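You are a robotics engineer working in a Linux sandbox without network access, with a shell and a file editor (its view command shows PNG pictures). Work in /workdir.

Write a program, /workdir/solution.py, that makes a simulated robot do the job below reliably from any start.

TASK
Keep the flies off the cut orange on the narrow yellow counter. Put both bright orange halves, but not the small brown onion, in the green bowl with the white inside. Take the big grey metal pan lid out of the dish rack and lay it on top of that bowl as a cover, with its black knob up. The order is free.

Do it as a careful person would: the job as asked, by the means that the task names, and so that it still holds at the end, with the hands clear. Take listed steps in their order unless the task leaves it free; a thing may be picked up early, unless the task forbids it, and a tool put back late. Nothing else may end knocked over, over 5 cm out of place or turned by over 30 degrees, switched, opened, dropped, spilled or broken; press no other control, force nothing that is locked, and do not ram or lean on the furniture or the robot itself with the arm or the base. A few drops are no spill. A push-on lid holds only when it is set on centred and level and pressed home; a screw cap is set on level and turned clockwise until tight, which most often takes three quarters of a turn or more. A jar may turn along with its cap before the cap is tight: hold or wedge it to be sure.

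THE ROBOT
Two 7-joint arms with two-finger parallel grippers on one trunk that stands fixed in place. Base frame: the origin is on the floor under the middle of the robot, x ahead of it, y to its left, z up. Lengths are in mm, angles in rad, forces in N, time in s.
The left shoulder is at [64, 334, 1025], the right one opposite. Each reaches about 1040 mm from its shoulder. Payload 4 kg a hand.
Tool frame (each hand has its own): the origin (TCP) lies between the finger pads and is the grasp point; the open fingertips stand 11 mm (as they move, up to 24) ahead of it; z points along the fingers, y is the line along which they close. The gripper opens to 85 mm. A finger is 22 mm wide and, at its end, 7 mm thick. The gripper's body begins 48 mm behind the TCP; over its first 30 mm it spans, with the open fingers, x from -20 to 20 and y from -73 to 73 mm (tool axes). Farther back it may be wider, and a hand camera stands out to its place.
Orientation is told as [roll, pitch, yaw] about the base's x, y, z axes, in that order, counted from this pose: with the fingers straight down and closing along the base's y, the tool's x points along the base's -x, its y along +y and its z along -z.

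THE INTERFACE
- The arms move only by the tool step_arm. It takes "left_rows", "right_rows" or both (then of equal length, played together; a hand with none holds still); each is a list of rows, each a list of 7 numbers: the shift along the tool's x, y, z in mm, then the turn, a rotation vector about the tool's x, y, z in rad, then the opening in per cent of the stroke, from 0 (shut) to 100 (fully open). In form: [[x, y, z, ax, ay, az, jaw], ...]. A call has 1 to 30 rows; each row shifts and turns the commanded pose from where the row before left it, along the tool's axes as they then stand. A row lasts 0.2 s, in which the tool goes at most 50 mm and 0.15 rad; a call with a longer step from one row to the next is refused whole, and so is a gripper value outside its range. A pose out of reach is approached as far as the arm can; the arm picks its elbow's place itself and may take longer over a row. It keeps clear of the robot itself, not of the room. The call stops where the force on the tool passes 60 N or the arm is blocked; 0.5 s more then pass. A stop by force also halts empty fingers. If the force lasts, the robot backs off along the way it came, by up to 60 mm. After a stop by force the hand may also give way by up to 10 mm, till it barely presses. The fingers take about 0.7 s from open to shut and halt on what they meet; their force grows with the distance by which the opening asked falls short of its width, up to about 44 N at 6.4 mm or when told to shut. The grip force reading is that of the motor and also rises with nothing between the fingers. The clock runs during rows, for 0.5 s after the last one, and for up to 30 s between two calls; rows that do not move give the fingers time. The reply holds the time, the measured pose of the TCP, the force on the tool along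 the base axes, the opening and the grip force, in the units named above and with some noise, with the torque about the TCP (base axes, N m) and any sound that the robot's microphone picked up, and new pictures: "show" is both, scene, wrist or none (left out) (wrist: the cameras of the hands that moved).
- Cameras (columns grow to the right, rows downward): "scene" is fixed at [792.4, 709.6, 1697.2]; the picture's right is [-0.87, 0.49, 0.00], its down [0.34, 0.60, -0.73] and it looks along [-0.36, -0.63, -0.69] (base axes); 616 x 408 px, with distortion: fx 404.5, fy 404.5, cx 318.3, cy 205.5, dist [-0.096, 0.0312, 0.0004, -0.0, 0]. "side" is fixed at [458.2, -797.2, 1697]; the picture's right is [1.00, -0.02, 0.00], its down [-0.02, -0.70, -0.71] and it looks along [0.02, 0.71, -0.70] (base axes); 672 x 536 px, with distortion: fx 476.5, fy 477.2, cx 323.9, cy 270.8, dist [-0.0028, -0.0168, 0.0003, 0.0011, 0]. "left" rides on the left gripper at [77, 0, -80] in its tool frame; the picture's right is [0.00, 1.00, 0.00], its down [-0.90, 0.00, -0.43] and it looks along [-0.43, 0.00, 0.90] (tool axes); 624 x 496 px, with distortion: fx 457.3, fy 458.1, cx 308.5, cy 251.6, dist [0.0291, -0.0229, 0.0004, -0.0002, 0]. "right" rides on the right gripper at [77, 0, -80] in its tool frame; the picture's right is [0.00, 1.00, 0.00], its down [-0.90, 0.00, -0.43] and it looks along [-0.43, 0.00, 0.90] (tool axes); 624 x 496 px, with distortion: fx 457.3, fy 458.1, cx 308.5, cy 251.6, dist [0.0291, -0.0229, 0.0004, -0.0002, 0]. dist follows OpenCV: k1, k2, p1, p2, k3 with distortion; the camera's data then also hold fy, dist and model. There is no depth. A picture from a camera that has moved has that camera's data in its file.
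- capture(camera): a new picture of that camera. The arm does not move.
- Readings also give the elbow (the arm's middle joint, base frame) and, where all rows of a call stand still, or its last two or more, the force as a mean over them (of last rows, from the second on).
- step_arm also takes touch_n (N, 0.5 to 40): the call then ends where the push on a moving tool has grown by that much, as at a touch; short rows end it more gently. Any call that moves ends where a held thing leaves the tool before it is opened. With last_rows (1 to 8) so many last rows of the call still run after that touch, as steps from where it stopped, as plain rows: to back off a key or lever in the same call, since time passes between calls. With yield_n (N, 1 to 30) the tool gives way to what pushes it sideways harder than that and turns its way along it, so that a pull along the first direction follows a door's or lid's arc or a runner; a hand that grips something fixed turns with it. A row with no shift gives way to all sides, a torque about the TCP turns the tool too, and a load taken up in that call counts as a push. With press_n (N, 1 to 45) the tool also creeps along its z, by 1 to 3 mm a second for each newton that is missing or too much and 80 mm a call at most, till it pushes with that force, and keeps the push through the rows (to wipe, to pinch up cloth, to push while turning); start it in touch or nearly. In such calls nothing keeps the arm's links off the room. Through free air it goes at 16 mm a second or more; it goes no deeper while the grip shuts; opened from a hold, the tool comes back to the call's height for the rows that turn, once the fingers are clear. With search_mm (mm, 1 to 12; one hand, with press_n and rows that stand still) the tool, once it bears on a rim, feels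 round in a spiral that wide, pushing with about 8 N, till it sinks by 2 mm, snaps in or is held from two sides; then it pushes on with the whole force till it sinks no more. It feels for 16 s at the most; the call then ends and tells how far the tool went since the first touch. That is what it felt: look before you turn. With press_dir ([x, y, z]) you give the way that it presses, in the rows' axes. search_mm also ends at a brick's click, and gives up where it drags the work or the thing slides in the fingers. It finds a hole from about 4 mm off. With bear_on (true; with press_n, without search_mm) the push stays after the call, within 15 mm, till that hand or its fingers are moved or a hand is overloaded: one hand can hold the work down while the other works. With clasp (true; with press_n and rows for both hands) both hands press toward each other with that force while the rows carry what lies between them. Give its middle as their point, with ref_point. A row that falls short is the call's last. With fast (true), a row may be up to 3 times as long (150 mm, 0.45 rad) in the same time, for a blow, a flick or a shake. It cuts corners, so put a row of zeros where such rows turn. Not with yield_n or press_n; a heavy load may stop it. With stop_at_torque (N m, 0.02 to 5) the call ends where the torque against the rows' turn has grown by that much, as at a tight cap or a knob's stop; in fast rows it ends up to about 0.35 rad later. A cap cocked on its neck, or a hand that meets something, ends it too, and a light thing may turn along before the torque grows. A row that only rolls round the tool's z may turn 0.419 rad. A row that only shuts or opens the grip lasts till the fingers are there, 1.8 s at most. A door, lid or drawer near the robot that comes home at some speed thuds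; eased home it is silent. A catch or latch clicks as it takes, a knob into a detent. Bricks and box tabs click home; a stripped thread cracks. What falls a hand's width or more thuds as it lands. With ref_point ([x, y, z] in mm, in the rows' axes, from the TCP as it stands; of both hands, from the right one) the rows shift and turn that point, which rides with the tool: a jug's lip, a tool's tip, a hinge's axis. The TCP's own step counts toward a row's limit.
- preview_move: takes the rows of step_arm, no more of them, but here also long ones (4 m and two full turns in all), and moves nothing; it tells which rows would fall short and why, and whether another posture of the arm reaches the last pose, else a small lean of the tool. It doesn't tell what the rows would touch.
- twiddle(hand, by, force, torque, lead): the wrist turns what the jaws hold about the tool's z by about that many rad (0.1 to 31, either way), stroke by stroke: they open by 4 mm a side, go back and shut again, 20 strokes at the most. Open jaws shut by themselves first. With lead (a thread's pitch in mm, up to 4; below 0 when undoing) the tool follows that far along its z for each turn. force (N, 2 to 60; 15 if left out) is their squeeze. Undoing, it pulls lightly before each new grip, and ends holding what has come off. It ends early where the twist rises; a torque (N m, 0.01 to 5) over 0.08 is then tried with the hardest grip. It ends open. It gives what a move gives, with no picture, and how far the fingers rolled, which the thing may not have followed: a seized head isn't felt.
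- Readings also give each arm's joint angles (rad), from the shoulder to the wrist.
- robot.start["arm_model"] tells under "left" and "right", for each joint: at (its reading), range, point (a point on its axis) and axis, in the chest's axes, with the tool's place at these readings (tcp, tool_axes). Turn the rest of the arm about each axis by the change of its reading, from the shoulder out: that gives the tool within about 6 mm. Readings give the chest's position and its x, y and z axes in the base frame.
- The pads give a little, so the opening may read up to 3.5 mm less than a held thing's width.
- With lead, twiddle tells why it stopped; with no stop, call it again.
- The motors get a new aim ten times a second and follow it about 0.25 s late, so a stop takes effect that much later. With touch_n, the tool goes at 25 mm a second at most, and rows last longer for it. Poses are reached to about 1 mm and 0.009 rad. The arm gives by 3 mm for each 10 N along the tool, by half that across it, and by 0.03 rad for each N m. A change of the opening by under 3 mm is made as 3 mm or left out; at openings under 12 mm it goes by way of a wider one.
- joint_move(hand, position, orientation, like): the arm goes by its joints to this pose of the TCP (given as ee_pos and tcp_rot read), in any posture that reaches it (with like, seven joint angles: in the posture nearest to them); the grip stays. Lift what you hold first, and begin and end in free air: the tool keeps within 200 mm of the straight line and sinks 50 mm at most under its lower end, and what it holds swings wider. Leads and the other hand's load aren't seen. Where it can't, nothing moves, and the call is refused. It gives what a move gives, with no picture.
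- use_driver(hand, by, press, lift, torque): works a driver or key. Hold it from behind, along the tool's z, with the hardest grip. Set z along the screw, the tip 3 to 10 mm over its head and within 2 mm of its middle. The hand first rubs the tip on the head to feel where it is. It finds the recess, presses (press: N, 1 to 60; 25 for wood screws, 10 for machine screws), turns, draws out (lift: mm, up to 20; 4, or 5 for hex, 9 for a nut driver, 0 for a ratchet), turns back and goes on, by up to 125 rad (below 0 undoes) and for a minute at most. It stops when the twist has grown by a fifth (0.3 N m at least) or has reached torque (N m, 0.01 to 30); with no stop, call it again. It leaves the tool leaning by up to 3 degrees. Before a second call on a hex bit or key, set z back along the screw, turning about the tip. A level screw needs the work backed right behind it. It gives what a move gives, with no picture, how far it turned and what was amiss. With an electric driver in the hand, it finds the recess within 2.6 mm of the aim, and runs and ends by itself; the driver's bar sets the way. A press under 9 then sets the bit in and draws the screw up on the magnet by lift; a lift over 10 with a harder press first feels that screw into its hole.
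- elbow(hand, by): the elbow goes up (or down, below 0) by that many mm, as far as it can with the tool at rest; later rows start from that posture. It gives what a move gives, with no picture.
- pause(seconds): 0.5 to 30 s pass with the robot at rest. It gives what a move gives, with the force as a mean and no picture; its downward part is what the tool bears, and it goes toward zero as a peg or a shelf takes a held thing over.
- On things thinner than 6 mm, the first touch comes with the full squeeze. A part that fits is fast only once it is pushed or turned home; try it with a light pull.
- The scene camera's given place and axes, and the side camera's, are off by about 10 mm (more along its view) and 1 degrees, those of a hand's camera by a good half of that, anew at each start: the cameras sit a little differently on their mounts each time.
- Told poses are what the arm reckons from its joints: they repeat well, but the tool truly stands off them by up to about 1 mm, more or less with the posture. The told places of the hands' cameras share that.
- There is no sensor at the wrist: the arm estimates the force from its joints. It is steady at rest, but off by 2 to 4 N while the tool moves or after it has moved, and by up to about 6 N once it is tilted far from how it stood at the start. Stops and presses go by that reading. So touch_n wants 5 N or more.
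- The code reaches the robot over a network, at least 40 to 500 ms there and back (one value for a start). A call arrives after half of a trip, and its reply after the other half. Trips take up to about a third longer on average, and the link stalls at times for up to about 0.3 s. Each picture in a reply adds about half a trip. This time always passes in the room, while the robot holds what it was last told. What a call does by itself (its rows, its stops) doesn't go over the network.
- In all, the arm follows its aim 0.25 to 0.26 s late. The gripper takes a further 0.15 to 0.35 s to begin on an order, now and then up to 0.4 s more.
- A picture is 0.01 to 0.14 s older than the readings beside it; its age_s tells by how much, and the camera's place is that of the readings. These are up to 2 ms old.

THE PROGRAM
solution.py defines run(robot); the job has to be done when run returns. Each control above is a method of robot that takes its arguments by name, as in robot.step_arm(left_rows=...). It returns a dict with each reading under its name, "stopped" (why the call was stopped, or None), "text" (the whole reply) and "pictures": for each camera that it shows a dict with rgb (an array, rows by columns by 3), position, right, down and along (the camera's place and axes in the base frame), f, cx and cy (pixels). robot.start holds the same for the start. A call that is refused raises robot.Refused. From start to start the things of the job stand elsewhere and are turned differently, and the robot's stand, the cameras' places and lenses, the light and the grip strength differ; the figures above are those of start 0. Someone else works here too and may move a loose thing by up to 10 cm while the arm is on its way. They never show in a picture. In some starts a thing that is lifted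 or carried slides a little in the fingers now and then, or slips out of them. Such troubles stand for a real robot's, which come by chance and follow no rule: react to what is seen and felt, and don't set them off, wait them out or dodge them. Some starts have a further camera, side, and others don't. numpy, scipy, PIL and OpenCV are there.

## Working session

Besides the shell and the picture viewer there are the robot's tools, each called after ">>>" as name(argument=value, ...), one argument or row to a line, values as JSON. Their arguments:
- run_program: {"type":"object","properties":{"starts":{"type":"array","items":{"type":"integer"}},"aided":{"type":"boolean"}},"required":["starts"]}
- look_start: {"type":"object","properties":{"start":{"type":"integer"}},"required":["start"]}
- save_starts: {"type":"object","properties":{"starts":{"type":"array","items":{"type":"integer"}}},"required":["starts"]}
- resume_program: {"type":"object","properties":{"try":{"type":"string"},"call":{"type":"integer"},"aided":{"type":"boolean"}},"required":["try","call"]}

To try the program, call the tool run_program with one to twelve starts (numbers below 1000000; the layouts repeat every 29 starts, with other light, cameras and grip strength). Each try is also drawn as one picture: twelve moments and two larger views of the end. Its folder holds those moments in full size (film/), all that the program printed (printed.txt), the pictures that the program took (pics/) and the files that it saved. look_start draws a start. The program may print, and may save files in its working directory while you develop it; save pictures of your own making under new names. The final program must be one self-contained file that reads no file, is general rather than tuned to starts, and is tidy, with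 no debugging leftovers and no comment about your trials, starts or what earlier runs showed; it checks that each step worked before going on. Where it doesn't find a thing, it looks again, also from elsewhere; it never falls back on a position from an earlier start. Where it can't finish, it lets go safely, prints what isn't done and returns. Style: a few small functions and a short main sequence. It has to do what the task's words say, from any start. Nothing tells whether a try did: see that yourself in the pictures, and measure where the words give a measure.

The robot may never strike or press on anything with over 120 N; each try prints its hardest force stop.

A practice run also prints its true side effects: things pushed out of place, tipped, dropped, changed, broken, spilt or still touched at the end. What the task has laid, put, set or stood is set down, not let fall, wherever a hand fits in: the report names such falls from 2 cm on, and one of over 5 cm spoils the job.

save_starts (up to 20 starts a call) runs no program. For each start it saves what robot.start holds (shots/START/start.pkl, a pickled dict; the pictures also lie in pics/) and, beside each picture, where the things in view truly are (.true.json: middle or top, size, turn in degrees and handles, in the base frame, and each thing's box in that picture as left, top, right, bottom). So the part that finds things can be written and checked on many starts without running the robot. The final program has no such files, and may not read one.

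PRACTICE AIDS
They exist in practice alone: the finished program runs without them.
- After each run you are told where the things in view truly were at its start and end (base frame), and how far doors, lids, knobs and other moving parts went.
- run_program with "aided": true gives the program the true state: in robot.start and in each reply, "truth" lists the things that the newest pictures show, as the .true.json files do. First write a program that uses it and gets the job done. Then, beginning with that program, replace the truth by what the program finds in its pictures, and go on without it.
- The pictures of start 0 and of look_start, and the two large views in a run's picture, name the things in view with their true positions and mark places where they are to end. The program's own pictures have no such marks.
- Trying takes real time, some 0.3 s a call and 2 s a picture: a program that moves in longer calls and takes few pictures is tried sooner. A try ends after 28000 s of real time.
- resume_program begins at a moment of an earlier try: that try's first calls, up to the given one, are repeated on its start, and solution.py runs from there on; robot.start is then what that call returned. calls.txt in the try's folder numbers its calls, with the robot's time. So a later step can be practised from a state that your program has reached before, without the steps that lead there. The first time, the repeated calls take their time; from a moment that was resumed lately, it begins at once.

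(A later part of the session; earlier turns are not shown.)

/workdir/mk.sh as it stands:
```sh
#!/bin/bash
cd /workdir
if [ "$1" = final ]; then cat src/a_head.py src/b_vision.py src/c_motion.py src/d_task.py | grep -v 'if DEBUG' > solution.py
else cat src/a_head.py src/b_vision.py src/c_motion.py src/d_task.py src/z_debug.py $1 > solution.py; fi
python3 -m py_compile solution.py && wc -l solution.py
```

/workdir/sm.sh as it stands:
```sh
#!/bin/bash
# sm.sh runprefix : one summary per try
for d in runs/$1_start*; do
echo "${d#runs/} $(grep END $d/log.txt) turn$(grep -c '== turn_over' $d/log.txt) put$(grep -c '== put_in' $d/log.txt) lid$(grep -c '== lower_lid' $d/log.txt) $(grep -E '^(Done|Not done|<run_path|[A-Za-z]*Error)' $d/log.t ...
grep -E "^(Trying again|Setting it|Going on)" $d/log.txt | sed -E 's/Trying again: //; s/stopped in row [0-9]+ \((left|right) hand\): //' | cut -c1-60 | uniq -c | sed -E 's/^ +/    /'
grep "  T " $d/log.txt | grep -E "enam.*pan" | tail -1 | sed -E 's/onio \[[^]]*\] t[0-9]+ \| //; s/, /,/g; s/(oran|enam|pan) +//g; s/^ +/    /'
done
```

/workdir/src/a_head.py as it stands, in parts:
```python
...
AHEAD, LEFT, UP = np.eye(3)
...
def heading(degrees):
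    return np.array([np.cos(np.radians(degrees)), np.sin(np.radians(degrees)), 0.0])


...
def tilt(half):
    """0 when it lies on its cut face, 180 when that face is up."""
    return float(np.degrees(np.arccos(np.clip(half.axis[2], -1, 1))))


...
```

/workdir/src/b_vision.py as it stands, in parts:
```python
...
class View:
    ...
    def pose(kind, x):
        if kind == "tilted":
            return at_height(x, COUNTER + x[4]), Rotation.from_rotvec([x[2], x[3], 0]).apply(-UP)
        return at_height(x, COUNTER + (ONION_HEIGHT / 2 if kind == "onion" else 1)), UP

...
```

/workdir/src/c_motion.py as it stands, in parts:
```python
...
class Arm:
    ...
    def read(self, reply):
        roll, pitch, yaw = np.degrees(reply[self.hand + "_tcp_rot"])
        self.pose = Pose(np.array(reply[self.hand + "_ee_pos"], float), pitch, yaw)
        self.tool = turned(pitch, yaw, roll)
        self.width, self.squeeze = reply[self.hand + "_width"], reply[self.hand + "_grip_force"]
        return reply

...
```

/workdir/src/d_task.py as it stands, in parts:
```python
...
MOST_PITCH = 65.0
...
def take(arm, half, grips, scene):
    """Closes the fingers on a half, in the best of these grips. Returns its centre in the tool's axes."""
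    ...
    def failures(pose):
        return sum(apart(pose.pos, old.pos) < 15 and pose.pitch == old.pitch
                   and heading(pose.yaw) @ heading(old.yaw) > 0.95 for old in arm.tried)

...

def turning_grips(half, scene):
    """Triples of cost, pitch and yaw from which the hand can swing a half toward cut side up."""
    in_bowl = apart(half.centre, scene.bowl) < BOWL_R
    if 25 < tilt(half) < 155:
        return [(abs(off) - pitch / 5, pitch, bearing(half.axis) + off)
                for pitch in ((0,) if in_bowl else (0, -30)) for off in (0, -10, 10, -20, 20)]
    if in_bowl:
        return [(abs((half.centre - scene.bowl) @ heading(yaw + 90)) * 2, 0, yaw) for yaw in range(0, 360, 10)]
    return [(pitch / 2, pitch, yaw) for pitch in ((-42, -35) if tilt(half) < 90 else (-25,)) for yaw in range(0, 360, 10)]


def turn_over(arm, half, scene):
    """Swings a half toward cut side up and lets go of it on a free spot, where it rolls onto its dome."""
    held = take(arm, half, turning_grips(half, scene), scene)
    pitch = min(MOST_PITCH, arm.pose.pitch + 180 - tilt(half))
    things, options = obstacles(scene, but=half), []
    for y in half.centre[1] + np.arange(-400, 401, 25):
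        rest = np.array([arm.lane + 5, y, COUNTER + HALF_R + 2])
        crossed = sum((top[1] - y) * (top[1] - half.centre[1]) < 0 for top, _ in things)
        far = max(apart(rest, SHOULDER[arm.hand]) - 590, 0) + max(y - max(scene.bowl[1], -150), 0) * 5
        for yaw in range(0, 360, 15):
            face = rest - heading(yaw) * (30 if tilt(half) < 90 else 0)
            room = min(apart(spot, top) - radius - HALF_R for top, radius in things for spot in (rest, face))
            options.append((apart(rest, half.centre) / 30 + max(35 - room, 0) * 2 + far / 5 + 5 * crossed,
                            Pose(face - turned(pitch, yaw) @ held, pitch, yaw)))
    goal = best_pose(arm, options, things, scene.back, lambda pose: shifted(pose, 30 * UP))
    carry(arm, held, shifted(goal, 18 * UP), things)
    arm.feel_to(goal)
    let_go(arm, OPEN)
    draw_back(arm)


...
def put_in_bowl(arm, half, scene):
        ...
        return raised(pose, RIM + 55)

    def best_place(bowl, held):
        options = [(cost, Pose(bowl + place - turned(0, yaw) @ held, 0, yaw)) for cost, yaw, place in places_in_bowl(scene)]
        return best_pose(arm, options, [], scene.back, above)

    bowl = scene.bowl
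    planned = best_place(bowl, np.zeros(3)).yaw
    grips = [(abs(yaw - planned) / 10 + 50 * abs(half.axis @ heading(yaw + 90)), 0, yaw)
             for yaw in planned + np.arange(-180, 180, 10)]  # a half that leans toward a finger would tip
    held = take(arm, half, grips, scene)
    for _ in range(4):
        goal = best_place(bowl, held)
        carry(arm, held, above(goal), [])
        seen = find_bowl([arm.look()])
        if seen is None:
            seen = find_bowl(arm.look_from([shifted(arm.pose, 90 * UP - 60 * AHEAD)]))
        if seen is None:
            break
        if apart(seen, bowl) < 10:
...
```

```bash
cd /workdir && python3 - <<'E'
p='src/d_task.py'; s=open(p).read()
old=s[s.index("    grips = [(abs(yaw - planned) / 10"):s.index("    for _ in range(4):")]
new='''    held = take(arm, half, [square_grip(half, planned + turn, abs(turn) / 10) for turn in range(-180, 180, 10)], scene)
'''
s=s.replace(old,new)
old='''def turning_grips(half, scene):'''
new='''def square_grip(half, yaw, cost):
    """Cost, pitch and yaw of a grip square to a cut face that is about level. One leaning toward a finger would tip."""
    axis = half.axis if tilt(half) < 171 else -UP
    pitch = np.clip(-np.degrees(np.arcsin(axis @ heading(yaw))), -14, 14)
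    return cost + 50 * abs(axis @ heading(yaw + 90)), pitch, yaw


def turning_grips(half, scene):'''
s=s.replace(old,new)
old='''        return [(abs((half.centre - scene.bowl) @ heading(yaw + 90)) * 2, 0, yaw) for yaw in range(0, 360, 10)]
'''
new='''        return [square_grip(half, yaw, abs((half.centre - scene.bowl) @ heading(yaw + 90)) * 2) for yaw in range(0, 360, 10)]
'''
assert old in s; s=s.replace(old,new)
old='''    pitch = min(MOST_PITCH, arm.pose.pitch + 180 - tilt(half))
'''
new='''    lean = np.degrees(np.arctan2(half.axis @ heading(arm.pose.yaw), -half.axis[2]))
    pitch = min(MOST_PITCH, arm.pose.pitch + (lean if tilt(half) > 90 else 180))
'''
assert old in s; s=s.replace(old,new)
s=s.replace("pose.pitch == old.pitch","abs(pose.pitch - old.pitch) < 5")
open(p,'w').write(s)
E
sed -n '/^def square_grip/,/^def places_in_bowl/p' src/d_task.py | head -32
```

```text
def square_grip(half, yaw, cost):
    """Cost, pitch and yaw of a grip square to a cut face that is about level. One leaning toward a finger would tip."""
    axis = half.axis if tilt(half) < 171 else -UP
    pitch = np.clip(-np.degrees(np.arcsin(axis @ heading(yaw))), -14, 14)
    return cost + 50 * abs(axis @ heading(yaw + 90)), pitch, yaw


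def turning_grips(half, scene):
    """Triples of cost, pitch and yaw from which the hand can swing a half toward cut side up."""
    in_bowl = apart(half.centre, scene.bowl) < BOWL_R
    if 25 < tilt(half) < 155:
        return [(abs(off) - pitch / 5, pitch, bearing(half.axis) + off)
                for pitch in ((0,) if in_bowl else (0, -30)) for off in (0, -10, 10, -20, 20)]
    if in_bowl:
        return [square_grip(half, yaw, abs((half.centre - scene.bowl) @ heading(yaw + 90)) * 2) for yaw in range(0, 360, 10)]
    return [(pitch / 2, pitch, yaw) for pitch in ((-42, -35) if tilt(half) < 90 else (-25,)) for yaw in range(0, 360, 10)]


def turn_over(arm, half, scene):
    """Swings a half toward cut side up and lets go of it on a free spot, where it rolls onto its dome."""
    held = take(arm, half, turning_grips(half, scene), scene)
    lean = np.degrees(np.arctan2(half.axis @ heading(arm.pose.yaw), -half.axis[2]))
    pitch = min(MOST_PITCH, arm.pose.pitch + (lean if tilt(half) > 90 else 180))
    things, options = obstacles(scene, but=half), []
    for y in half.centre[1] + np.arange(-400, 401, 25):
        rest = np.array([arm.lane + 5, y, COUNTER + HALF_R + 2])
        crossed = sum((top[1] - y) * (top[1] - half.centre[1]) < 0 for top, _ in things)
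        far = max(apart(rest, SHOULDER[arm.hand]) - 590, 0) + max(y - max(scene.bowl[1], -150), 0) * 5
        for yaw in range(0, 360, 15):
            face = rest - heading(yaw) * (30 if tilt(half) < 90 else 0)
            room = min(apart(spot, top) - radius - HALF_R for top, radius in things for spot in (rest, face))
            options.append((apart(rest, half.centre) / 30 + max(35 - room, 0) * 2 + far / 5 + 5 * crossed,
```

```bash
cd /workdir && ./mk.sh && rm -rf runs/01[6-9]_* runs/02[124]_*
```

```text
1002 solution.py
```

>>> run_program(
  starts=[741,1200,1301,1402,1503,1604,1705,1806],
  aided=true,
)

```text
start 741: the program ran to its end; ended at 310 s after 163 calls; force stops 0; side effects: none; picture: runs/028_start741/film.png
truly, at the start (base frame, mm): orange half middle [630.0, -366.0, 914.0], turned 152.0 degrees; enamel bowl middle [610.0, -106.0, 925.0], turned 12.0 degrees; orange half middle [565.0, -501.0, 914.0], turned 153.0 degrees; pan lid middle [655.0, 415.0, 1030.0], turned 180.0 degrees; onion middle [613.0, -614.0, 921.0], turned 0.0 degrees
truly, at the end (base frame, mm): orange half middle [614.0, -135.0, 923.0], turned -110.0 degrees; enamel bowl middle [609.0, -103.0, 925.0], turned 13.0 degrees; orange half middle [606.0, -71.0, 936.0], turned -118.0 degrees; pan lid middle [609.0, -104.0, 979.0], turned 167.0 degrees; left hutch door middle [776.0, -353.0, 1199.0], slid to 0.0 (shut 0.0, open 500.0); salad bowl middle [755.0, 195.0, 1002.0], turned 0.0 degrees; onion middle [613.0, -614.0, 921.0], turned 0.0 degrees
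truly, parts that move: left hutch door slides from 0 (shut) to 500 (open) mm: 0 at the start, 0 to 0 on the way, 0 at the end; right hutch door slides from 0 (shut) to 500 (open) mm: 0 at the start, 0 to 0 on the way, 0 at the end; counter drawer slides from 0 (shut) to 312 (open) mm: 45 at the start, 45 to 45 on the way, 45 at the end

start 1200: the program ran to its end; ended at 274 s after 149 calls; force stops 0; side effects: none; picture: runs/028_start1200/film.png
truly, at the start (base frame, mm): orange half middle [613.0, -278.0, 914.0], turned 114.0 degrees; enamel bowl middle [561.0, -105.0, 925.0], turned 171.0 degrees; orange half middle [583.0, -461.0, 914.0], turned -60.0 degrees; pan lid middle [605.0, 365.0, 1030.0], turned 180.0 degrees; left hutch door middle [726.0, -403.0, 1199.0], slid to 0.0 (shut 0.0, open 500.0); salad bowl middle [705.0, 145.0, 1002.0], turned 0.0 degrees; mixing bowl middle [705.0, 145.0, 962.0], turned 0.0 degrees; dish soap bottle middle [735.0, -12.0, 1026.0], turned 0.0 degrees
truly, at the end (base frame, mm): orange half middle [578.0, -134.0, 923.0], turned -106.0 degrees; enamel bowl middle [561.0, -105.0, 925.0], turned 172.0 degrees; orange half middle [545.0, -77.0, 935.0], turned 62.0 degrees; pan lid middle [566.0, -108.0, 979.0], turned 164.0 degrees; left hutch door middle [726.0, -403.0, 1199.0], slid to 0.0 (shut 0.0, open 500.0); onion middle [563.0, -588.0, 921.0], turned 0.0 degrees; salad bowl middle [705.0, 145.0, 1002.0], turned 0.0 degrees; mixing bowl middle [705.0, 145.0, 962.0], turned 0.0 degrees
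truly, parts that move: left hutch door slides from 0 (shut) to 500 (open) mm: 0 at the start, 0 to 0 on the way, 0 at the end; counter drawer slides from 0 (shut) to 312 (open) mm: 45 at the start, 45 to 45 on the way, 45 at the end; right hutch door slides from 0 (shut) to 500 (open) mm: 0 at the start, 0 to 0 on the way, 0 at the end

start 1301: the program ran to its end; ended at 304 s after 166 calls; force stops 0; side effects: none; picture: runs/028_start1301/film.png
truly, at the start (base frame, mm): orange half middle [550.0, -255.0, 914.0], turned 0.0 degrees; enamel bowl middle [557.0, -84.0, 925.0], turned 122.0 degrees; orange half middle [596.0, -374.0, 914.0], turned 109.0 degrees; pan lid middle [605.0, 415.0, 1030.0], turned 180.0 degrees; salad bowl middle [705.0, 195.0, 1002.0], turned 0.0 degrees; dish soap bottle middle [735.0, 38.0, 1026.0], turned 0.0 degrees; left hutch door middle [726.0, -353.0, 1199.0], slid to 0.0 (shut 0.0, open 500.0); mixing bowl middle [705.0, 195.0, 962.0], turned 0.0 degrees
truly, at the end (base frame, mm): orange half middle [575.0, -113.0, 923.0], turned 97.0 degrees; enamel bowl middle [558.0, -85.0, 925.0], turned 121.0 degrees; orange half middle [540.0, -59.0, 935.0], turned -110.0 degrees; pan lid middle [561.0, -87.0, 979.0], turned 168.0 degrees; left hutch door middle [726.0, -353.0, 1199.0], slid to 0.0 (shut 0.0, open 500.0); onion middle [563.0, -495.0, 921.0], turned 0.0 degrees; salad bowl middle [705.0, 195.0, 1002.0], turned 0.0 degrees; mixing bowl middle [705.0, 195.0, 962.0], turned 0.0 degrees
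truly, parts that move: left hutch door slides from 0 (shut) to 500 (open) mm: 0 at the start, 0 to 0 on the way, 0 at the end; counter drawer slides from 0 (shut) to 312 (open) mm: 45 at the start, 45 to 45 on the way, 45 at the end; right hutch door slides from 0 (shut) to 500 (open) mm: 0 at the start, 0 to 0 on the way, 0 at the end

start 1402: the program ran to its end; ended at 285 s after 150 calls; force stops 0; side effects: none; picture: runs/028_start1402/film.png
truly, at the start (base frame, mm): orange half middle [498.0, -281.0, 915.0], turned 110.0 degrees; enamel bowl middle [564.0, -101.0, 925.0], turned -118.0 degrees; orange half middle [559.0, -414.0, 914.0], turned -168.0 degrees; pan lid middle [605.0, 465.0, 1030.0], turned 180.0 degrees; left hutch door middle [726.0, -303.0, 1199.0], slid to 0.0 (shut 0.0, open 500.0); salad bowl middle [705.0, 245.0, 1002.0], turned 0.0 degrees; dish soap bottle middle [735.0, 88.0, 1026.0], turned 0.0 degrees; mixing bowl middle [705.0, 245.0, 962.0], turned 0.0 degrees
truly, at the end (base frame, mm): orange half middle [540.0, -123.0, 923.0], turned -145.0 degrees; enamel bowl middle [564.0, -101.0, 925.0], turned -118.0 degrees; orange half middle [586.0, -79.0, 936.0], turned 83.0 degrees; pan lid middle [563.0, -100.0, 979.0], turned 167.0 degrees; left hutch door middle [726.0, -303.0, 1199.0], slid to 0.0 (shut 0.0, open 500.0); salad bowl middle [705.0, 245.0, 1002.0], turned 0.0 degrees; mixing bowl middle [705.0, 245.0, 962.0], turned 0.0 degrees; onion middle [632.0, -530.0, 921.0], turned 0.0 degrees
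truly, parts that move: left hutch door slides from 0 (shut) to 500 (open) mm: 0 at the start, 0 to 0 on the way, 0 at the end; right hutch door slides from 0 (shut) to 500 (open) mm: 0 at the start, 0 to 0 on the way, 0 at the end; counter drawer slides from 0 (shut) to 312 (open) mm: 45 at the start, 45 to 45 on the way, 45 at the end

start 1503: the program ran to its end; ended at 339 s after 172 calls; force stops 0; side effects: none; picture: runs/028_start1503/film.png
truly, at the start (base frame, mm): orange half middle [506.0, -455.0, 914.0], turned -61.0 degrees; enamel bowl middle [556.0, -116.0, 925.0], turned -37.0 degrees; orange half middle [627.0, -583.0, 914.0], turned -77.0 degrees; pan lid middle [605.0, 365.0, 1030.0], turned 180.0 degrees; dish soap bottle middle [735.0, -12.0, 1026.0], turned 0.0 degrees; salad bowl middle [705.0, 145.0, 1002.0], turned 0.0 degrees; mixing bowl middle [705.0, 145.0, 962.0], turned 0.0 degrees; left hutch door middle [726.0, -403.0, 1199.0], slid to 0.0 (shut 0.0, open 500.0)
truly, at the end (base frame, mm): orange half middle [582.0, -136.0, 923.0], turned 117.0 degrees; enamel bowl middle [556.0, -116.0, 925.0], turned -37.0 degrees; orange half middle [530.0, -96.0, 935.0], turned -41.0 degrees; pan lid middle [559.0, -116.0, 979.0], turned 167.0 degrees; left hutch door middle [726.0, -403.0, 1199.0], slid to 0.0 (shut 0.0, open 500.0); salad bowl middle [705.0, 145.0, 1002.0], turned 0.0 degrees; mixing bowl middle [705.0, 145.0, 962.0], turned 0.0 degrees
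truly, parts that move: left hutch door slides from 0 (shut) to 500 (open) mm: 0 at the start, 0 to 0 on the way, 0 at the end; counter drawer slides from 0 (shut) to 312 (open) mm: 45 at the start, 45 to 45 on the way, 45 at the end; right hutch door slides from 0 (shut) to 500 (open) mm: 0 at the start, 0 to 0 on the way, 0 at the end

start 1604: the program ran to its end; ended at 267 s after 151 calls; force stops 0; side effects: none; picture: runs/028_start1604/film.png
truly, at the start (base frame, mm): orange half middle [650.0, -290.0, 914.0], turned -11.0 degrees; enamel bowl middle [607.0, -86.0, 925.0], turned 141.0 degrees; orange half middle [589.0, -689.0, 914.0], turned -167.0 degrees; pan lid middle [655.0, 465.0, 1030.0], turned 180.0 degrees
truly, at the end (base frame, mm): orange half middle [633.0, -107.0, 923.0], turned 59.0 degrees; enamel bowl middle [607.0, -86.0, 925.0], turned 141.0 degrees; orange half middle [582.0, -66.0, 935.0], turned 130.0 degrees; pan lid middle [608.0, -86.0, 978.0], turned 168.0 degrees; left hutch door middle [776.0, -303.0, 1199.0], slid to 0.0 (shut 0.0, open 500.0); salad bowl middle [754.0, 245.0, 1002.0], turned 0.0 degrees; onion middle [613.0, -583.0, 921.0], turned 0.0 degrees; mixing bowl middle [754.0, 245.0, 962.0], turned 0.0 degrees
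truly, parts that move: left hutch door slides from 0 (shut) to 500 (open) mm: 0 at the start, 0 to 0 on the way, 0 at the end; right hutch door slides from 0 (shut) to 500 (open) mm: 0 at the start, 0 to 0 on the way, 0 at the end; counter drawer slides from 0 (shut) to 312 (open) mm: 45 at the start, 45 to 45 on the way, 45 at the end

start 1705: the program ran to its end; ended at 299 s after 152 calls; force stops 0; side effects: none; picture: runs/028_start1705/film.png
truly, at the start (base frame, mm): orange half middle [568.0, -350.0, 914.0], turned -175.0 degrees; enamel bowl middle [535.0, -214.0, 925.0], turned -179.0 degrees; orange half middle [503.0, -550.0, 914.0], turned -136.0 degrees; pan lid middle [605.0, 365.0, 1030.0], turned 180.0 degrees; left hutch door middle [726.0, -403.0, 1199.0], slid to 0.0 (shut 0.0, open 500.0); salad bowl middle [705.0, 145.0, 1002.0], turned 0.0 degrees; dish soap bottle middle [735.0, -12.0, 1026.0], turned 0.0 degrees; mixing bowl middle [705.0, 145.0, 962.0], turned 0.0 degrees
truly, at the end (base frame, mm): orange half middle [558.0, -190.0, 923.0], turned -38.0 degrees; enamel bowl middle [535.0, -214.0, 925.0], turned -179.0 degrees; orange half middle [512.0, -236.0, 936.0], turned 85.0 degrees; pan lid middle [534.0, -211.0, 978.0], turned 156.0 degrees; left hutch door middle [726.0, -403.0, 1199.0], slid to 0.0 (shut 0.0, open 500.0); salad bowl middle [705.0, 145.0, 1002.0], turned 0.0 degrees; mixing bowl middle [705.0, 145.0, 962.0], turned 0.0 degrees
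truly, parts that move: left hutch door slides from 0 (shut) to 500 (open) mm: 0 at the start, 0 to 0 on the way, 0 at the end; counter drawer slides from 0 (shut) to 312 (open) mm: 45 at the start, 45 to 45 on the way, 45 at the end; right hutch door slides from 0 (shut) to 500 (open) mm: 0 at the start, 0 to 0 on the way, 0 at the end

start 1806: the program ran to its end; ended at 343 s after 195 calls; force stops 0; side effects: none; picture: runs/028_start1806/film.png
truly, at the start (base frame, mm): orange half middle [626.0, -473.0, 914.0], turned 168.0 degrees; enamel bowl middle [530.0, -145.0, 925.0], turned 95.0 degrees; orange half middle [497.0, -522.0, 915.0], turned -41.0 degrees; pan lid middle [605.0, 365.0, 1030.0], turned 180.0 degrees; left hutch door middle [726.0, -403.0, 1199.0], slid to 0.0 (shut 0.0, open 500.0); dish soap bottle middle [735.0, -12.0, 1026.0], turned 0.0 degrees; salad bowl middle [705.0, 145.0, 1002.0], turned 0.0 degrees
truly, at the end (base frame, mm): orange half middle [558.0, -159.0, 924.0], turned -124.0 degrees; enamel bowl middle [529.0, -144.0, 925.0], turned 95.0 degrees; orange half middle [501.0, -129.0, 934.0], turned 113.0 degrees; pan lid middle [528.0, -143.0, 979.0], turned 159.0 degrees; left hutch door middle [726.0, -403.0, 1199.0], slid to 0.0 (shut 0.0, open 500.0); salad bowl middle [705.0, 145.0, 1002.0], turned 0.0 degrees; mixing bowl middle [705.0, 145.0, 962.0], turned 0.0 degrees
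truly, parts that move: left hutch door slides from 0 (shut) to 500 (open) mm: 0 at the start, 0 to 0 on the way, 0 at the end; counter drawer slides from 0 (shut) to 312 (open) mm: 45 at the start, 45 to 45 on the way, 45 at the end; right hutch door slides from 0 (shut) to 500 (open) mm: 0 at the start, 0 to 0 on the way, 0 at the end
```

```bash
cd /workdir; ./sm.sh 028; python3 slips.py 028 | cut -c1-130
```

```text
028_start1200 END 274.0 turn2 put2 lid1 Done: both halves are in the bowl, under the lid.
    T [561,-105,925] t0 | [545,-77,935] t177 | [578,-134,923] t155 | [566,-108,979] t0
028_start1301 END 304.4 turn3 put2 lid1 Done: both halves are in the bowl, under the lid.
    1 the half is no longer where it was seen
    T [558,-85,925] t0 | [540,-59,935] t177 | [575,-113,923] t155 | [561,-87,979] t0
028_start1402 END 284.4 turn2 put2 lid1 Done: both halves are in the bowl, under the lid.
    T [564,-101,925] t0 | [586,-79,936] t178 | [540,-123,923] t154 | [563,-100,979] t0
028_start1503 END 338.6 turn3 put2 lid1 Done: both halves are in the bowl, under the lid.
    1 the held thing left the tool; the commanded pose is now the 
    T [556,-116,925] t0 | [530,-96,935] t177 | [582,-136,923] t155 | [559,-116,979] t0
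028_start1604 END 266.5 turn2 put2 lid1 Done: both halves are in the bowl, under the lid.
    T [607,-86,925] t0 | [582,-66,935] t177 | [633,-107,923] t155 | [608,-86,978] t0
028_start1705 END 298.6 turn2 put2 lid1 Done: both halves are in the bowl, under the lid.
    T [535,-214,925] t0 | [558,-190,923] t155 | [512,-236,936] t178 | [534,-211,978] t0
028_start1806 END 342.6 turn2 put4 lid1 Done: both halves are in the bowl, under the lid.
    2 the held thing left the tool; the commanded pose is now the 
    T [529,-144,925] t0 | [501,-129,934] t175 | [558,-159,924] t154 | [528,-143,979] t0
028_start741 END 310.3 turn3 put2 lid1 Done: both halves are in the bowl, under the lid.
    1 the half is no longer where it was seen
    T [609,-103,925] t0 | [606,-71,936] t178 | [614,-135,923] t154 | [609,-104,979] t0
028_1503 turn [504,-453,918] p-42 w66.5/61 g20.5 -> +2s 4/18 [512,-452,950] p-32 [506,-455,914] t0
028_1806 put_ [576,-536,938] p-0 w68.9/64 g13.0 -> +2s 7/25 [567,-487,1009] p0 [576,-527,914] t180
028_1806 put_ [578,-529,938] p-0 w66.4/61 g18.8 -> +3s 7/25 [568,-475,1009] p0 [575,-520,914] t180
```

```bash
cd /workdir && ./mk.sh final && grep -n -i -E "debug|truth|aided|open\(|pickle|np\.save|imwrite" solution.py; awk 'length>125' solution.py | wc -l; wc -l solution.py; python3 -c "import ast;ast.parse(open('solution.py').read())" && cat solution.py | sed -n 1,330p
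```

```text
932 solution.py
0
932 solution.py
"""Turn both orange halves cut side up, nest them in the green bowl and cover it with the pan lid.

Two halves lying on their cut faces stand higher than the bowl's rim, so each is turned over first.
Lengths are in mm, angles in degrees, places in the base frame.
"""
from collections import namedtuple

import cv2
import numpy as np
from scipy.ndimage import gaussian_filter, map_coordinates, maximum_filter
from scipy.optimize import least_squares
from scipy.spatial.transform import Rotation

COUNTER = 895.0
RIM = COUNTER + 61.0
BOWL_R, BOWL_WHITE_R = 75.0, 71.5
HALF_R, FLESH_R = 37.0, 33.0
ONION_R, ONION_HEIGHT = 28.0, 52.0
LID_R, KNOB_FACE_R, KNOB_HEIGHT = 125.0, 12.0, 40.0
OPEN = 85.0
AHEAD, LEFT, UP = np.eye(3)
SHOULDER = {"left": np.array([64.0, 334.0, 1025.0]), "right": np.array([64.0, -334.0, 1025.0])}

# With pitch 0 the fingers point down and the camera is behind them, as seen along the yaw.
# A pitch below 0 swings the fingers along the yaw, one above 0 against it.
Pose = namedtuple("Pose", "pos pitch yaw")
# A half's centre is that of its cut face, and its axis points from there to the top of its dome.
Fruit = namedtuple("Fruit", "kind centre axis seen")
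# front and back are the x of the counter's edges, and peel is the orange's hue in the pictures.
Scene = namedtuple("Scene", "bowl fruit front back peel")


class Trouble(Exception):
    """A step did not work."""


def turned(pitch, yaw, roll=0.0):
    return Rotation.from_euler("xyz", [roll, pitch, yaw], degrees=True).as_matrix() @ np.diag([-1.0, 1.0, -1.0])


def heading(degrees):
    return np.array([np.cos(np.radians(degrees)), np.sin(np.radians(degrees)), 0.0])


def bearing(vector):
    return float(np.degrees(np.arctan2(vector[1], vector[0])))


def unit(vectors):
    return vectors / np.linalg.norm(vectors, axis=-1, keepdims=True)


def at_height(point, z):
    return np.array([point[0], point[1], z])


def apart(p, q):
    return float(np.hypot(p[0] - q[0], p[1] - q[1]))


def tilt(half):
    """0 when it lies on its cut face, 180 when that face is up."""
    return float(np.degrees(np.arccos(np.clip(half.axis[2], -1, 1))))


def extent(ways, axis, radius, dome=True):
    """How far a half ball, or only its flat face, reaches from its centre along these directions."""
    lean = ways @ axis
    return radius * np.sqrt(1.000001 - (np.minimum(lean, 0) if dome else lean) ** 2)


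def tip_ahead(width):
    """How far the fingertips stand ahead of the TCP at this opening."""
    return np.sqrt(57.15 ** 2 - (width / 2 - 4.9) ** 2) - 32


def shifted(pose, by):
    return pose._replace(pos=pose.pos + by)


def raised(pose, z):
    return pose._replace(pos=at_height(pose.pos, z))


def backed(pose, by):
    """The pose drawn back along the fingers."""
    return shifted(pose, -by * turned(pose.pitch, pose.yaw)[:, 2])


# ---------------------------------------------------------------- seeing

class View:
    """A hand camera's picture. mount is the camera's true shift (tool axes) and roll."""

    def __init__(self, picture, tcp, tool, width, mount=np.zeros(4)):
        self.picture, self.tcp, self.tool, self.width = picture, tcp, tool, width
        self.rgb = picture["rgb"].astype(np.float32)
        self.origin = np.array(picture["position"], float) + tool @ mount[:3]
        self.axes = (np.column_stack([picture[name] for name in ("right", "down", "along")])
                     @ Rotation.from_rotvec([0, 0, mount[3]]).as_matrix())
        self.focal = np.array([picture["f"], picture.get("fy", picture["f"])], float)
        self.middle = np.array([picture["cx"], picture["cy"]], float)
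        self.dist = np.array(picture.get("dist", np.zeros(5)), float)
        self.free = self.unhidden()

    def mounted(self, mount):
        return View(self.picture, self.tcp, self.tool, self.width, mount)

    def project(self, points):
        local = (points - self.origin) @ self.axes
        flat = local[..., :2] / np.maximum(local[..., 2:], 1.0)
        r2 = np.minimum((flat ** 2).sum(-1, keepdims=True), 1.2)
        k1, k2, p1, p2, k3 = self.dist
        skew = np.array([p2, p1])
        bent = flat * (1 + k1 * r2 + k2 * r2 ** 2 + k3 * r2 ** 3 + 2 * np.clip(flat, -1, 1) @ skew[:, None]) + r2 * skew
        return bent * self.focal + self.middle

    def rays(self, pixels):
        flat = ((np.reshape(pixels, (-1, 1, 2)) - self.middle) / self.focal).astype(float)
        flat = cv2.undistortPoints(flat, np.eye(3), self.dist)[:, 0]
        return unit(np.column_stack([flat, np.ones(len(flat))]) @ self.axes.T)

    def on_level(self, pixels, z):
        rays = self.rays(pixels)
        return self.origin + rays * (z - self.origin[2]) / np.minimum(rays[:, 2:], -1e-3)

    def unhidden(self):
        """The pixels that the fingers leave free."""
        free = np.zeros(self.rgb.shape[:2], np.uint8)
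        free[3:-3, 3:-3] = 1
        inner, tip = self.width / 2 - 1.5, tip_ahead(self.width) + 1.5
        corners = np.array([(x, inner + y, z) for x, y, z in (
            (12.5, 0, tip), (-12.5, 0, tip), (12.5, 10, tip), (15, 22, tip - 18), (20, 36, -48), (-20, -8, -48))])
        for side in (-1, 1):
            pixels = self.project(self.tcp + corners * [1, side, 1] @ self.tool.T)
            cv2.fillConvexPoly(free, cv2.convexHull(np.round(pixels).astype(np.int32)), 0)
        return free

    def sample(self, points):
        """The colours at a grid of points, and which of them are in sight."""
        pixels = self.project(points).astype(np.float32)
        return (cv2.remap(self.rgb, pixels, None, cv2.INTER_LINEAR),
                cv2.erode(cv2.remap(self.free, pixels, None, cv2.INTER_NEAREST), np.ones((7, 7), np.uint8)))

    def from_above(self, z):
        """The level z as a map of 1 mm cells, rows along x: colours, what is in sight, its first corner."""
        corner = np.array([350.0, round(self.tcp[1]) - 400.0, z])
        x, y = np.mgrid[0:500, 0:800]
        return *self.sample(corner + np.dstack([x, y, 0 * x])), corner


def finger_edges(view):
    """Pixels on the outline of the open fingers, and the outward normals there."""
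    points, ways = [], []
    for side in (-1, 1):
        for start, end, count in (((11, 5, 7.3), (11, 0.5, 7.3), 10), ((7, -0.8, 8.1), (-5, -0.8, 8.1), 10),
                                  ((-8.8, -0.8, 3), (-8.8, -0.8, -14), 12), ((11, 6.9, 0), (11, 6.9, 5), 4)):
            line = (np.linspace(start, end, count) + [0, view.width / 2, 0]) * [1, side, 1]
            points += list(view.tcp + line @ view.tool.T)
            ways += [view.tool @ unit(line[0] - line[-1]) * side] * count
    pixels = view.project(np.array(points))
    along = unit(view.project(np.array(points) + 0.1 * np.array(ways)) - pixels)
    return pixels, along[:, ::-1] * [1, -1]


def find_mount(views):
    """How the camera truly sits on the hand, from where the open fingers show in its pictures."""
    grey = gaussian_filter(np.max([view.rgb.mean(2) for view in views], 0), 1.0)

    def contrast(pixels, normals, image):
        outside, inside = (map_coordinates(image, np.moveaxis(pixels + k * normals, -1, 0)[::-1], order=1, mode="nearest")
                           for k in (0.5, -0.5))
        return outside - inside

    def misfit(mount):
        return ((finger_edges(views[0].mounted(mount))[0] - found) * normals).sum(1) * sharp

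    found, normals = finger_edges(views[0])
    shifts = np.mgrid[-70:71, -70:71].reshape(2, -1).T
    fingers = np.split(np.arange(len(found)), 2)
    fits = [np.clip(contrast(found[finger] + shifts[:, None], 4 * normals[finger], np.log(grey + 20)), -0.4, 0.4)
            .sum(1).reshape(141, 141) for finger in fingers]
    for finger, fit, other in zip(fingers, fits, fits[::-1]):
        found[finger] += shifts[(fit + maximum_filter(other.max(0), 25)).argmax()]
    sharp = 1
    mount = least_squares(misfit, np.zeros(4)).x
    for reach in (5, 3):
        pixels, normals = finger_edges(views[0].mounted(mount))
        steps = np.arange(-reach, reach + 0.1, 0.25)[:, None]
        strength = contrast(pixels[:, None] + normals[:, None] * steps, normals[:, None], grey)
        found, sharp = pixels + normals * steps[strength.argmax(1)], strength.max(1) > 4
        mount = least_squares(misfit, mount, loss="cauchy", f_scale=0.7).x
    return mount


def find_counter(views):
    """The x of the yellow top's front edge and of the dark rail at its back."""
    maps = [view.from_above(COUNTER) for view in views]
    colours, seen = (np.hstack([one[k] for one in maps]) for k in (0, 1))
    yellow = [np.median((row[:, 1] - row[:, 2])[ok > 0]) if ok.sum() > 100 else 0 for row, ok in zip(colours, seen)]
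    bare = np.flatnonzero(np.pad(yellow < 0.5 * np.percentile(yellow, 80), 1, constant_values=True))
    return maps[0][2][0] + bare[np.diff(bare).argmax():][:2]


def ring_votes(slope, radius, blur):
    """For each cell, how well the slopes on a circle around it point outward."""
    reach = int(radius + 3 * blur)
    cells = np.dstack(np.mgrid[-reach:reach + 1, -reach:reach + 1]).astype(np.float32)
    away = np.linalg.norm(cells, axis=2)
    ring = np.exp(-((away - radius) / blur) ** 2)
    ring /= ring.sum() * np.maximum(away, 1)
    return sum(cv2.filter2D(slope[..., k], -1, ring * cells[..., k], borderType=cv2.BORDER_CONSTANT) for k in (0, 1))


def fit_rim(view):
    """The circle where a white inside meets a green rim: the share of it that shows, and its middle."""
    colours, seen, corner = view.from_above(RIM)
    red, green, blue = cv2.GaussianBlur(colours, (0, 0), 0.8).transpose(2, 0, 1) + 15
    greenish = cv2.dilate(np.clip(np.log(green / np.maximum(red, blue)) / 0.12, 0, 1), np.ones((5, 5), np.uint8))
    slope = -np.dstack(np.gradient(np.log(red)))
    slope *= (greenish * seen / np.maximum(np.linalg.norm(slope, axis=2), 0.08))[..., None]
    middle = np.array(np.unravel_index(ring_votes(slope, BOWL_WHITE_R, 2).argmax(), seen.shape), float)
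    spokes = np.array([heading(angle)[:2] for angle in range(0, 360, 3)])
    radii = BOWL_WHITE_R + np.arange(-5, 5.1, 0.25)
    cells = (middle + spokes[:, None] * radii[:, None]).transpose(2, 0, 1)
    drop = -np.gradient(map_coordinates(red, cells, order=1, mode="nearest"), axis=1)
    on_rim = sum(map_coordinates(slope[..., k], cells, order=1) * spokes[:, k:k + 1] for k in (0, 1)).max(1) > 0.7
    if not on_rim.any():
        return 0.0, None
    rim = (middle + spokes * radii[drop.argmax(1), None])[on_rim]
    fit = least_squares(lambda c: np.linalg.norm(rim - c, axis=1) - BOWL_WHITE_R, middle, loss="cauchy")
    return (np.abs(fit.fun) < 2).sum() / len(spokes), corner + np.append(fit.x, 0)


def find_bowl(views):
    """The middle of the bowl's rim, or None."""
    share, middle = max(map(fit_rim, views), key=lambda rim: rim[0])
    return middle if share > 0.25 else None


def find_knob(views, near, axis, reach, least=0.48):
    """The knob whose black face, square to this axis, the views agree on; None if less of its edge shows than least.

    It is sought within reach of near: across the robot, square to that, and along the axis.
    Only sharp edges count in full, since the lid shows a blurred mirror image of its knob.
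    """
    def votes(points):
        agreed = 1
        for view in views:
            colours, seen = view.sample(points)
            light = cv2.GaussianBlur(colours.max(2), (0, 0), 0.6)
            slope = np.dstack(np.gradient(np.log(light + 12)))
            slope *= (seen / np.maximum(np.linalg.norm(slope, axis=2), 0.25))[..., None]
            dark = np.clip(1.6 - cv2.blur(light, (15, 15)) / 70, 0, 1)
            agreed = agreed * np.maximum(ring_votes(slope, KNOB_FACE_R, 1.6) * dark, 0.1)
        return agreed ** (1 / len(views))

    for (across, upward, deep), step in ((reach, 4), ((5, 5, 6), 1)):
        a, b = np.mgrid[-across - 22:across + 23, -upward - 22:upward + 23]
        plane = near + a[..., None] * LEFT + b[..., None] * np.cross(axis, LEFT)
        planes = [plane + depth * axis for depth in range(-deep, deep + 1, step)]
        scores = np.array([votes(points) for points in planes])
        k, i, j = np.unravel_index(scores.argmax(), scores.shape)
        near = planes[k][i, j]
    return near - 3.5 * axis if scores.max() > least else None


def shades(view):
    """Brightness, paleness and hue, in linear light, where white glints leave the hue unchanged."""
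    red, green, blue = cv2.GaussianBlur((view.rgb / 255) ** 2.2, (0, 0), 0.8).transpose(2, 0, 1)
    return red, blue / (np.maximum(red, green) + 1e-4), (green - blue) / np.maximum(red - blue, 1e-3)


def find_peel(views):
    """The hue of orange peel in these pictures, or None if they show too little of it."""
    bright, pale, hue = np.hstack([shades(view) for view in views])
    peel = hue[(bright > 0.1) & (pale < 0.05) & (hue > 0.15) & (hue < 0.36)]
    return np.percentile(peel, 35) if len(peel) > 2000 else None


def filled(mask, least, convex=False):
    """The mask's patches of more than least pixels, without their holes."""
    mask = cv2.morphologyEx(mask.astype(np.uint8), cv2.MORPH_OPEN, np.ones((3, 3), np.uint8))
    outlines = cv2.findContours(mask, cv2.RETR_EXTERNAL, cv2.CHAIN_APPROX_NONE)[0]
    outlines = [cv2.convexHull(o) if convex else o for o in outlines if cv2.contourArea(o) > least]
    return cv2.drawContours(0 * mask, outlines, -1, 1, -1)


def tangents(view, mask, where):
    """The rays along a mask's outline, and the outward normals of the planes that touch it there."""
    down, right = np.gradient(cv2.GaussianBlur(mask.astype(np.float32), (0, 0), 2.5))
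    border = mask - cv2.erode(mask, cv2.getStructuringElement(cv2.MORPH_CROSS, (3, 3)))
    v, u = np.nonzero(border * where * (np.hypot(down, right) > 0.08))
    if not len(u):
        return np.zeros((0, 3)), np.zeros((0, 3))
    outward = -unit(np.column_stack([right[v, u], down[v, u]]))
    pixels = np.column_stack([u, v]) + 0.5 * outward
    rays = view.rays(pixels)
    return rays, unit(np.cross(view.rays(pixels + outward[:, ::-1] * [-1, 1]), rays))


def find_wall(view, scene):
    """The middle of the bowl's rim, or None, told by its round green wall, which shows from low down."""
    bright, pale, hue = shades(view)
    normals = tangents(view, filled((hue > 3.4 * scene.peel) & (pale < 0.36) & (bright > 0.002), 600), view.free)[1]
    normals = normals[(normals[:, 2] < -0.2) & (normals[:, 2] > -0.8)]
    middles = scene.bowl + np.mgrid[-130:131:2, -130:131:2, 0:1].reshape(3, -1).T
    gaps = (middles + 3 * UP - view.origin) @ normals.T + BOWL_R - 2
    votes = np.exp(-(gaps / 3) ** 2).sum(1)
    return middles[votes.argmax()] if votes.max() > 35 else None


def fit_fruit(view, pixel, peel, flesh, brown, in_bowl):
    """The onion or the posed half that best explains the outlines around this pixel, or None."""
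    start = view.on_level(pixel, COUNTER + 25)[0]
    sight = start - view.origin
    scale = view.focal[0] / np.linalg.norm(sight)

    def near(rays, normals, outward):
        aside = np.linalg.norm(np.cross(rays, sight), axis=1)
        return normals[(aside < 1.6 * HALF_R) & (normals @ sight < -outward * aside)]

    def pose(kind, x):
        if kind == "tilted":
            return at_height(x, COUNTER + x[4]), Rotation.from_rotvec([x[2], x[3], 0]).apply(-UP)
        return at_height(x, COUNTER + (ONION_HEIGHT / 2 if kind == "onion" else 1)), UP

    def misfit(x, kind):
        centre, axis = pose(kind, x)
        gaps = [outer @ (centre - view.origin) + (ONION_R if kind == "onion" else extent(outer, axis, HALF_R))]
```

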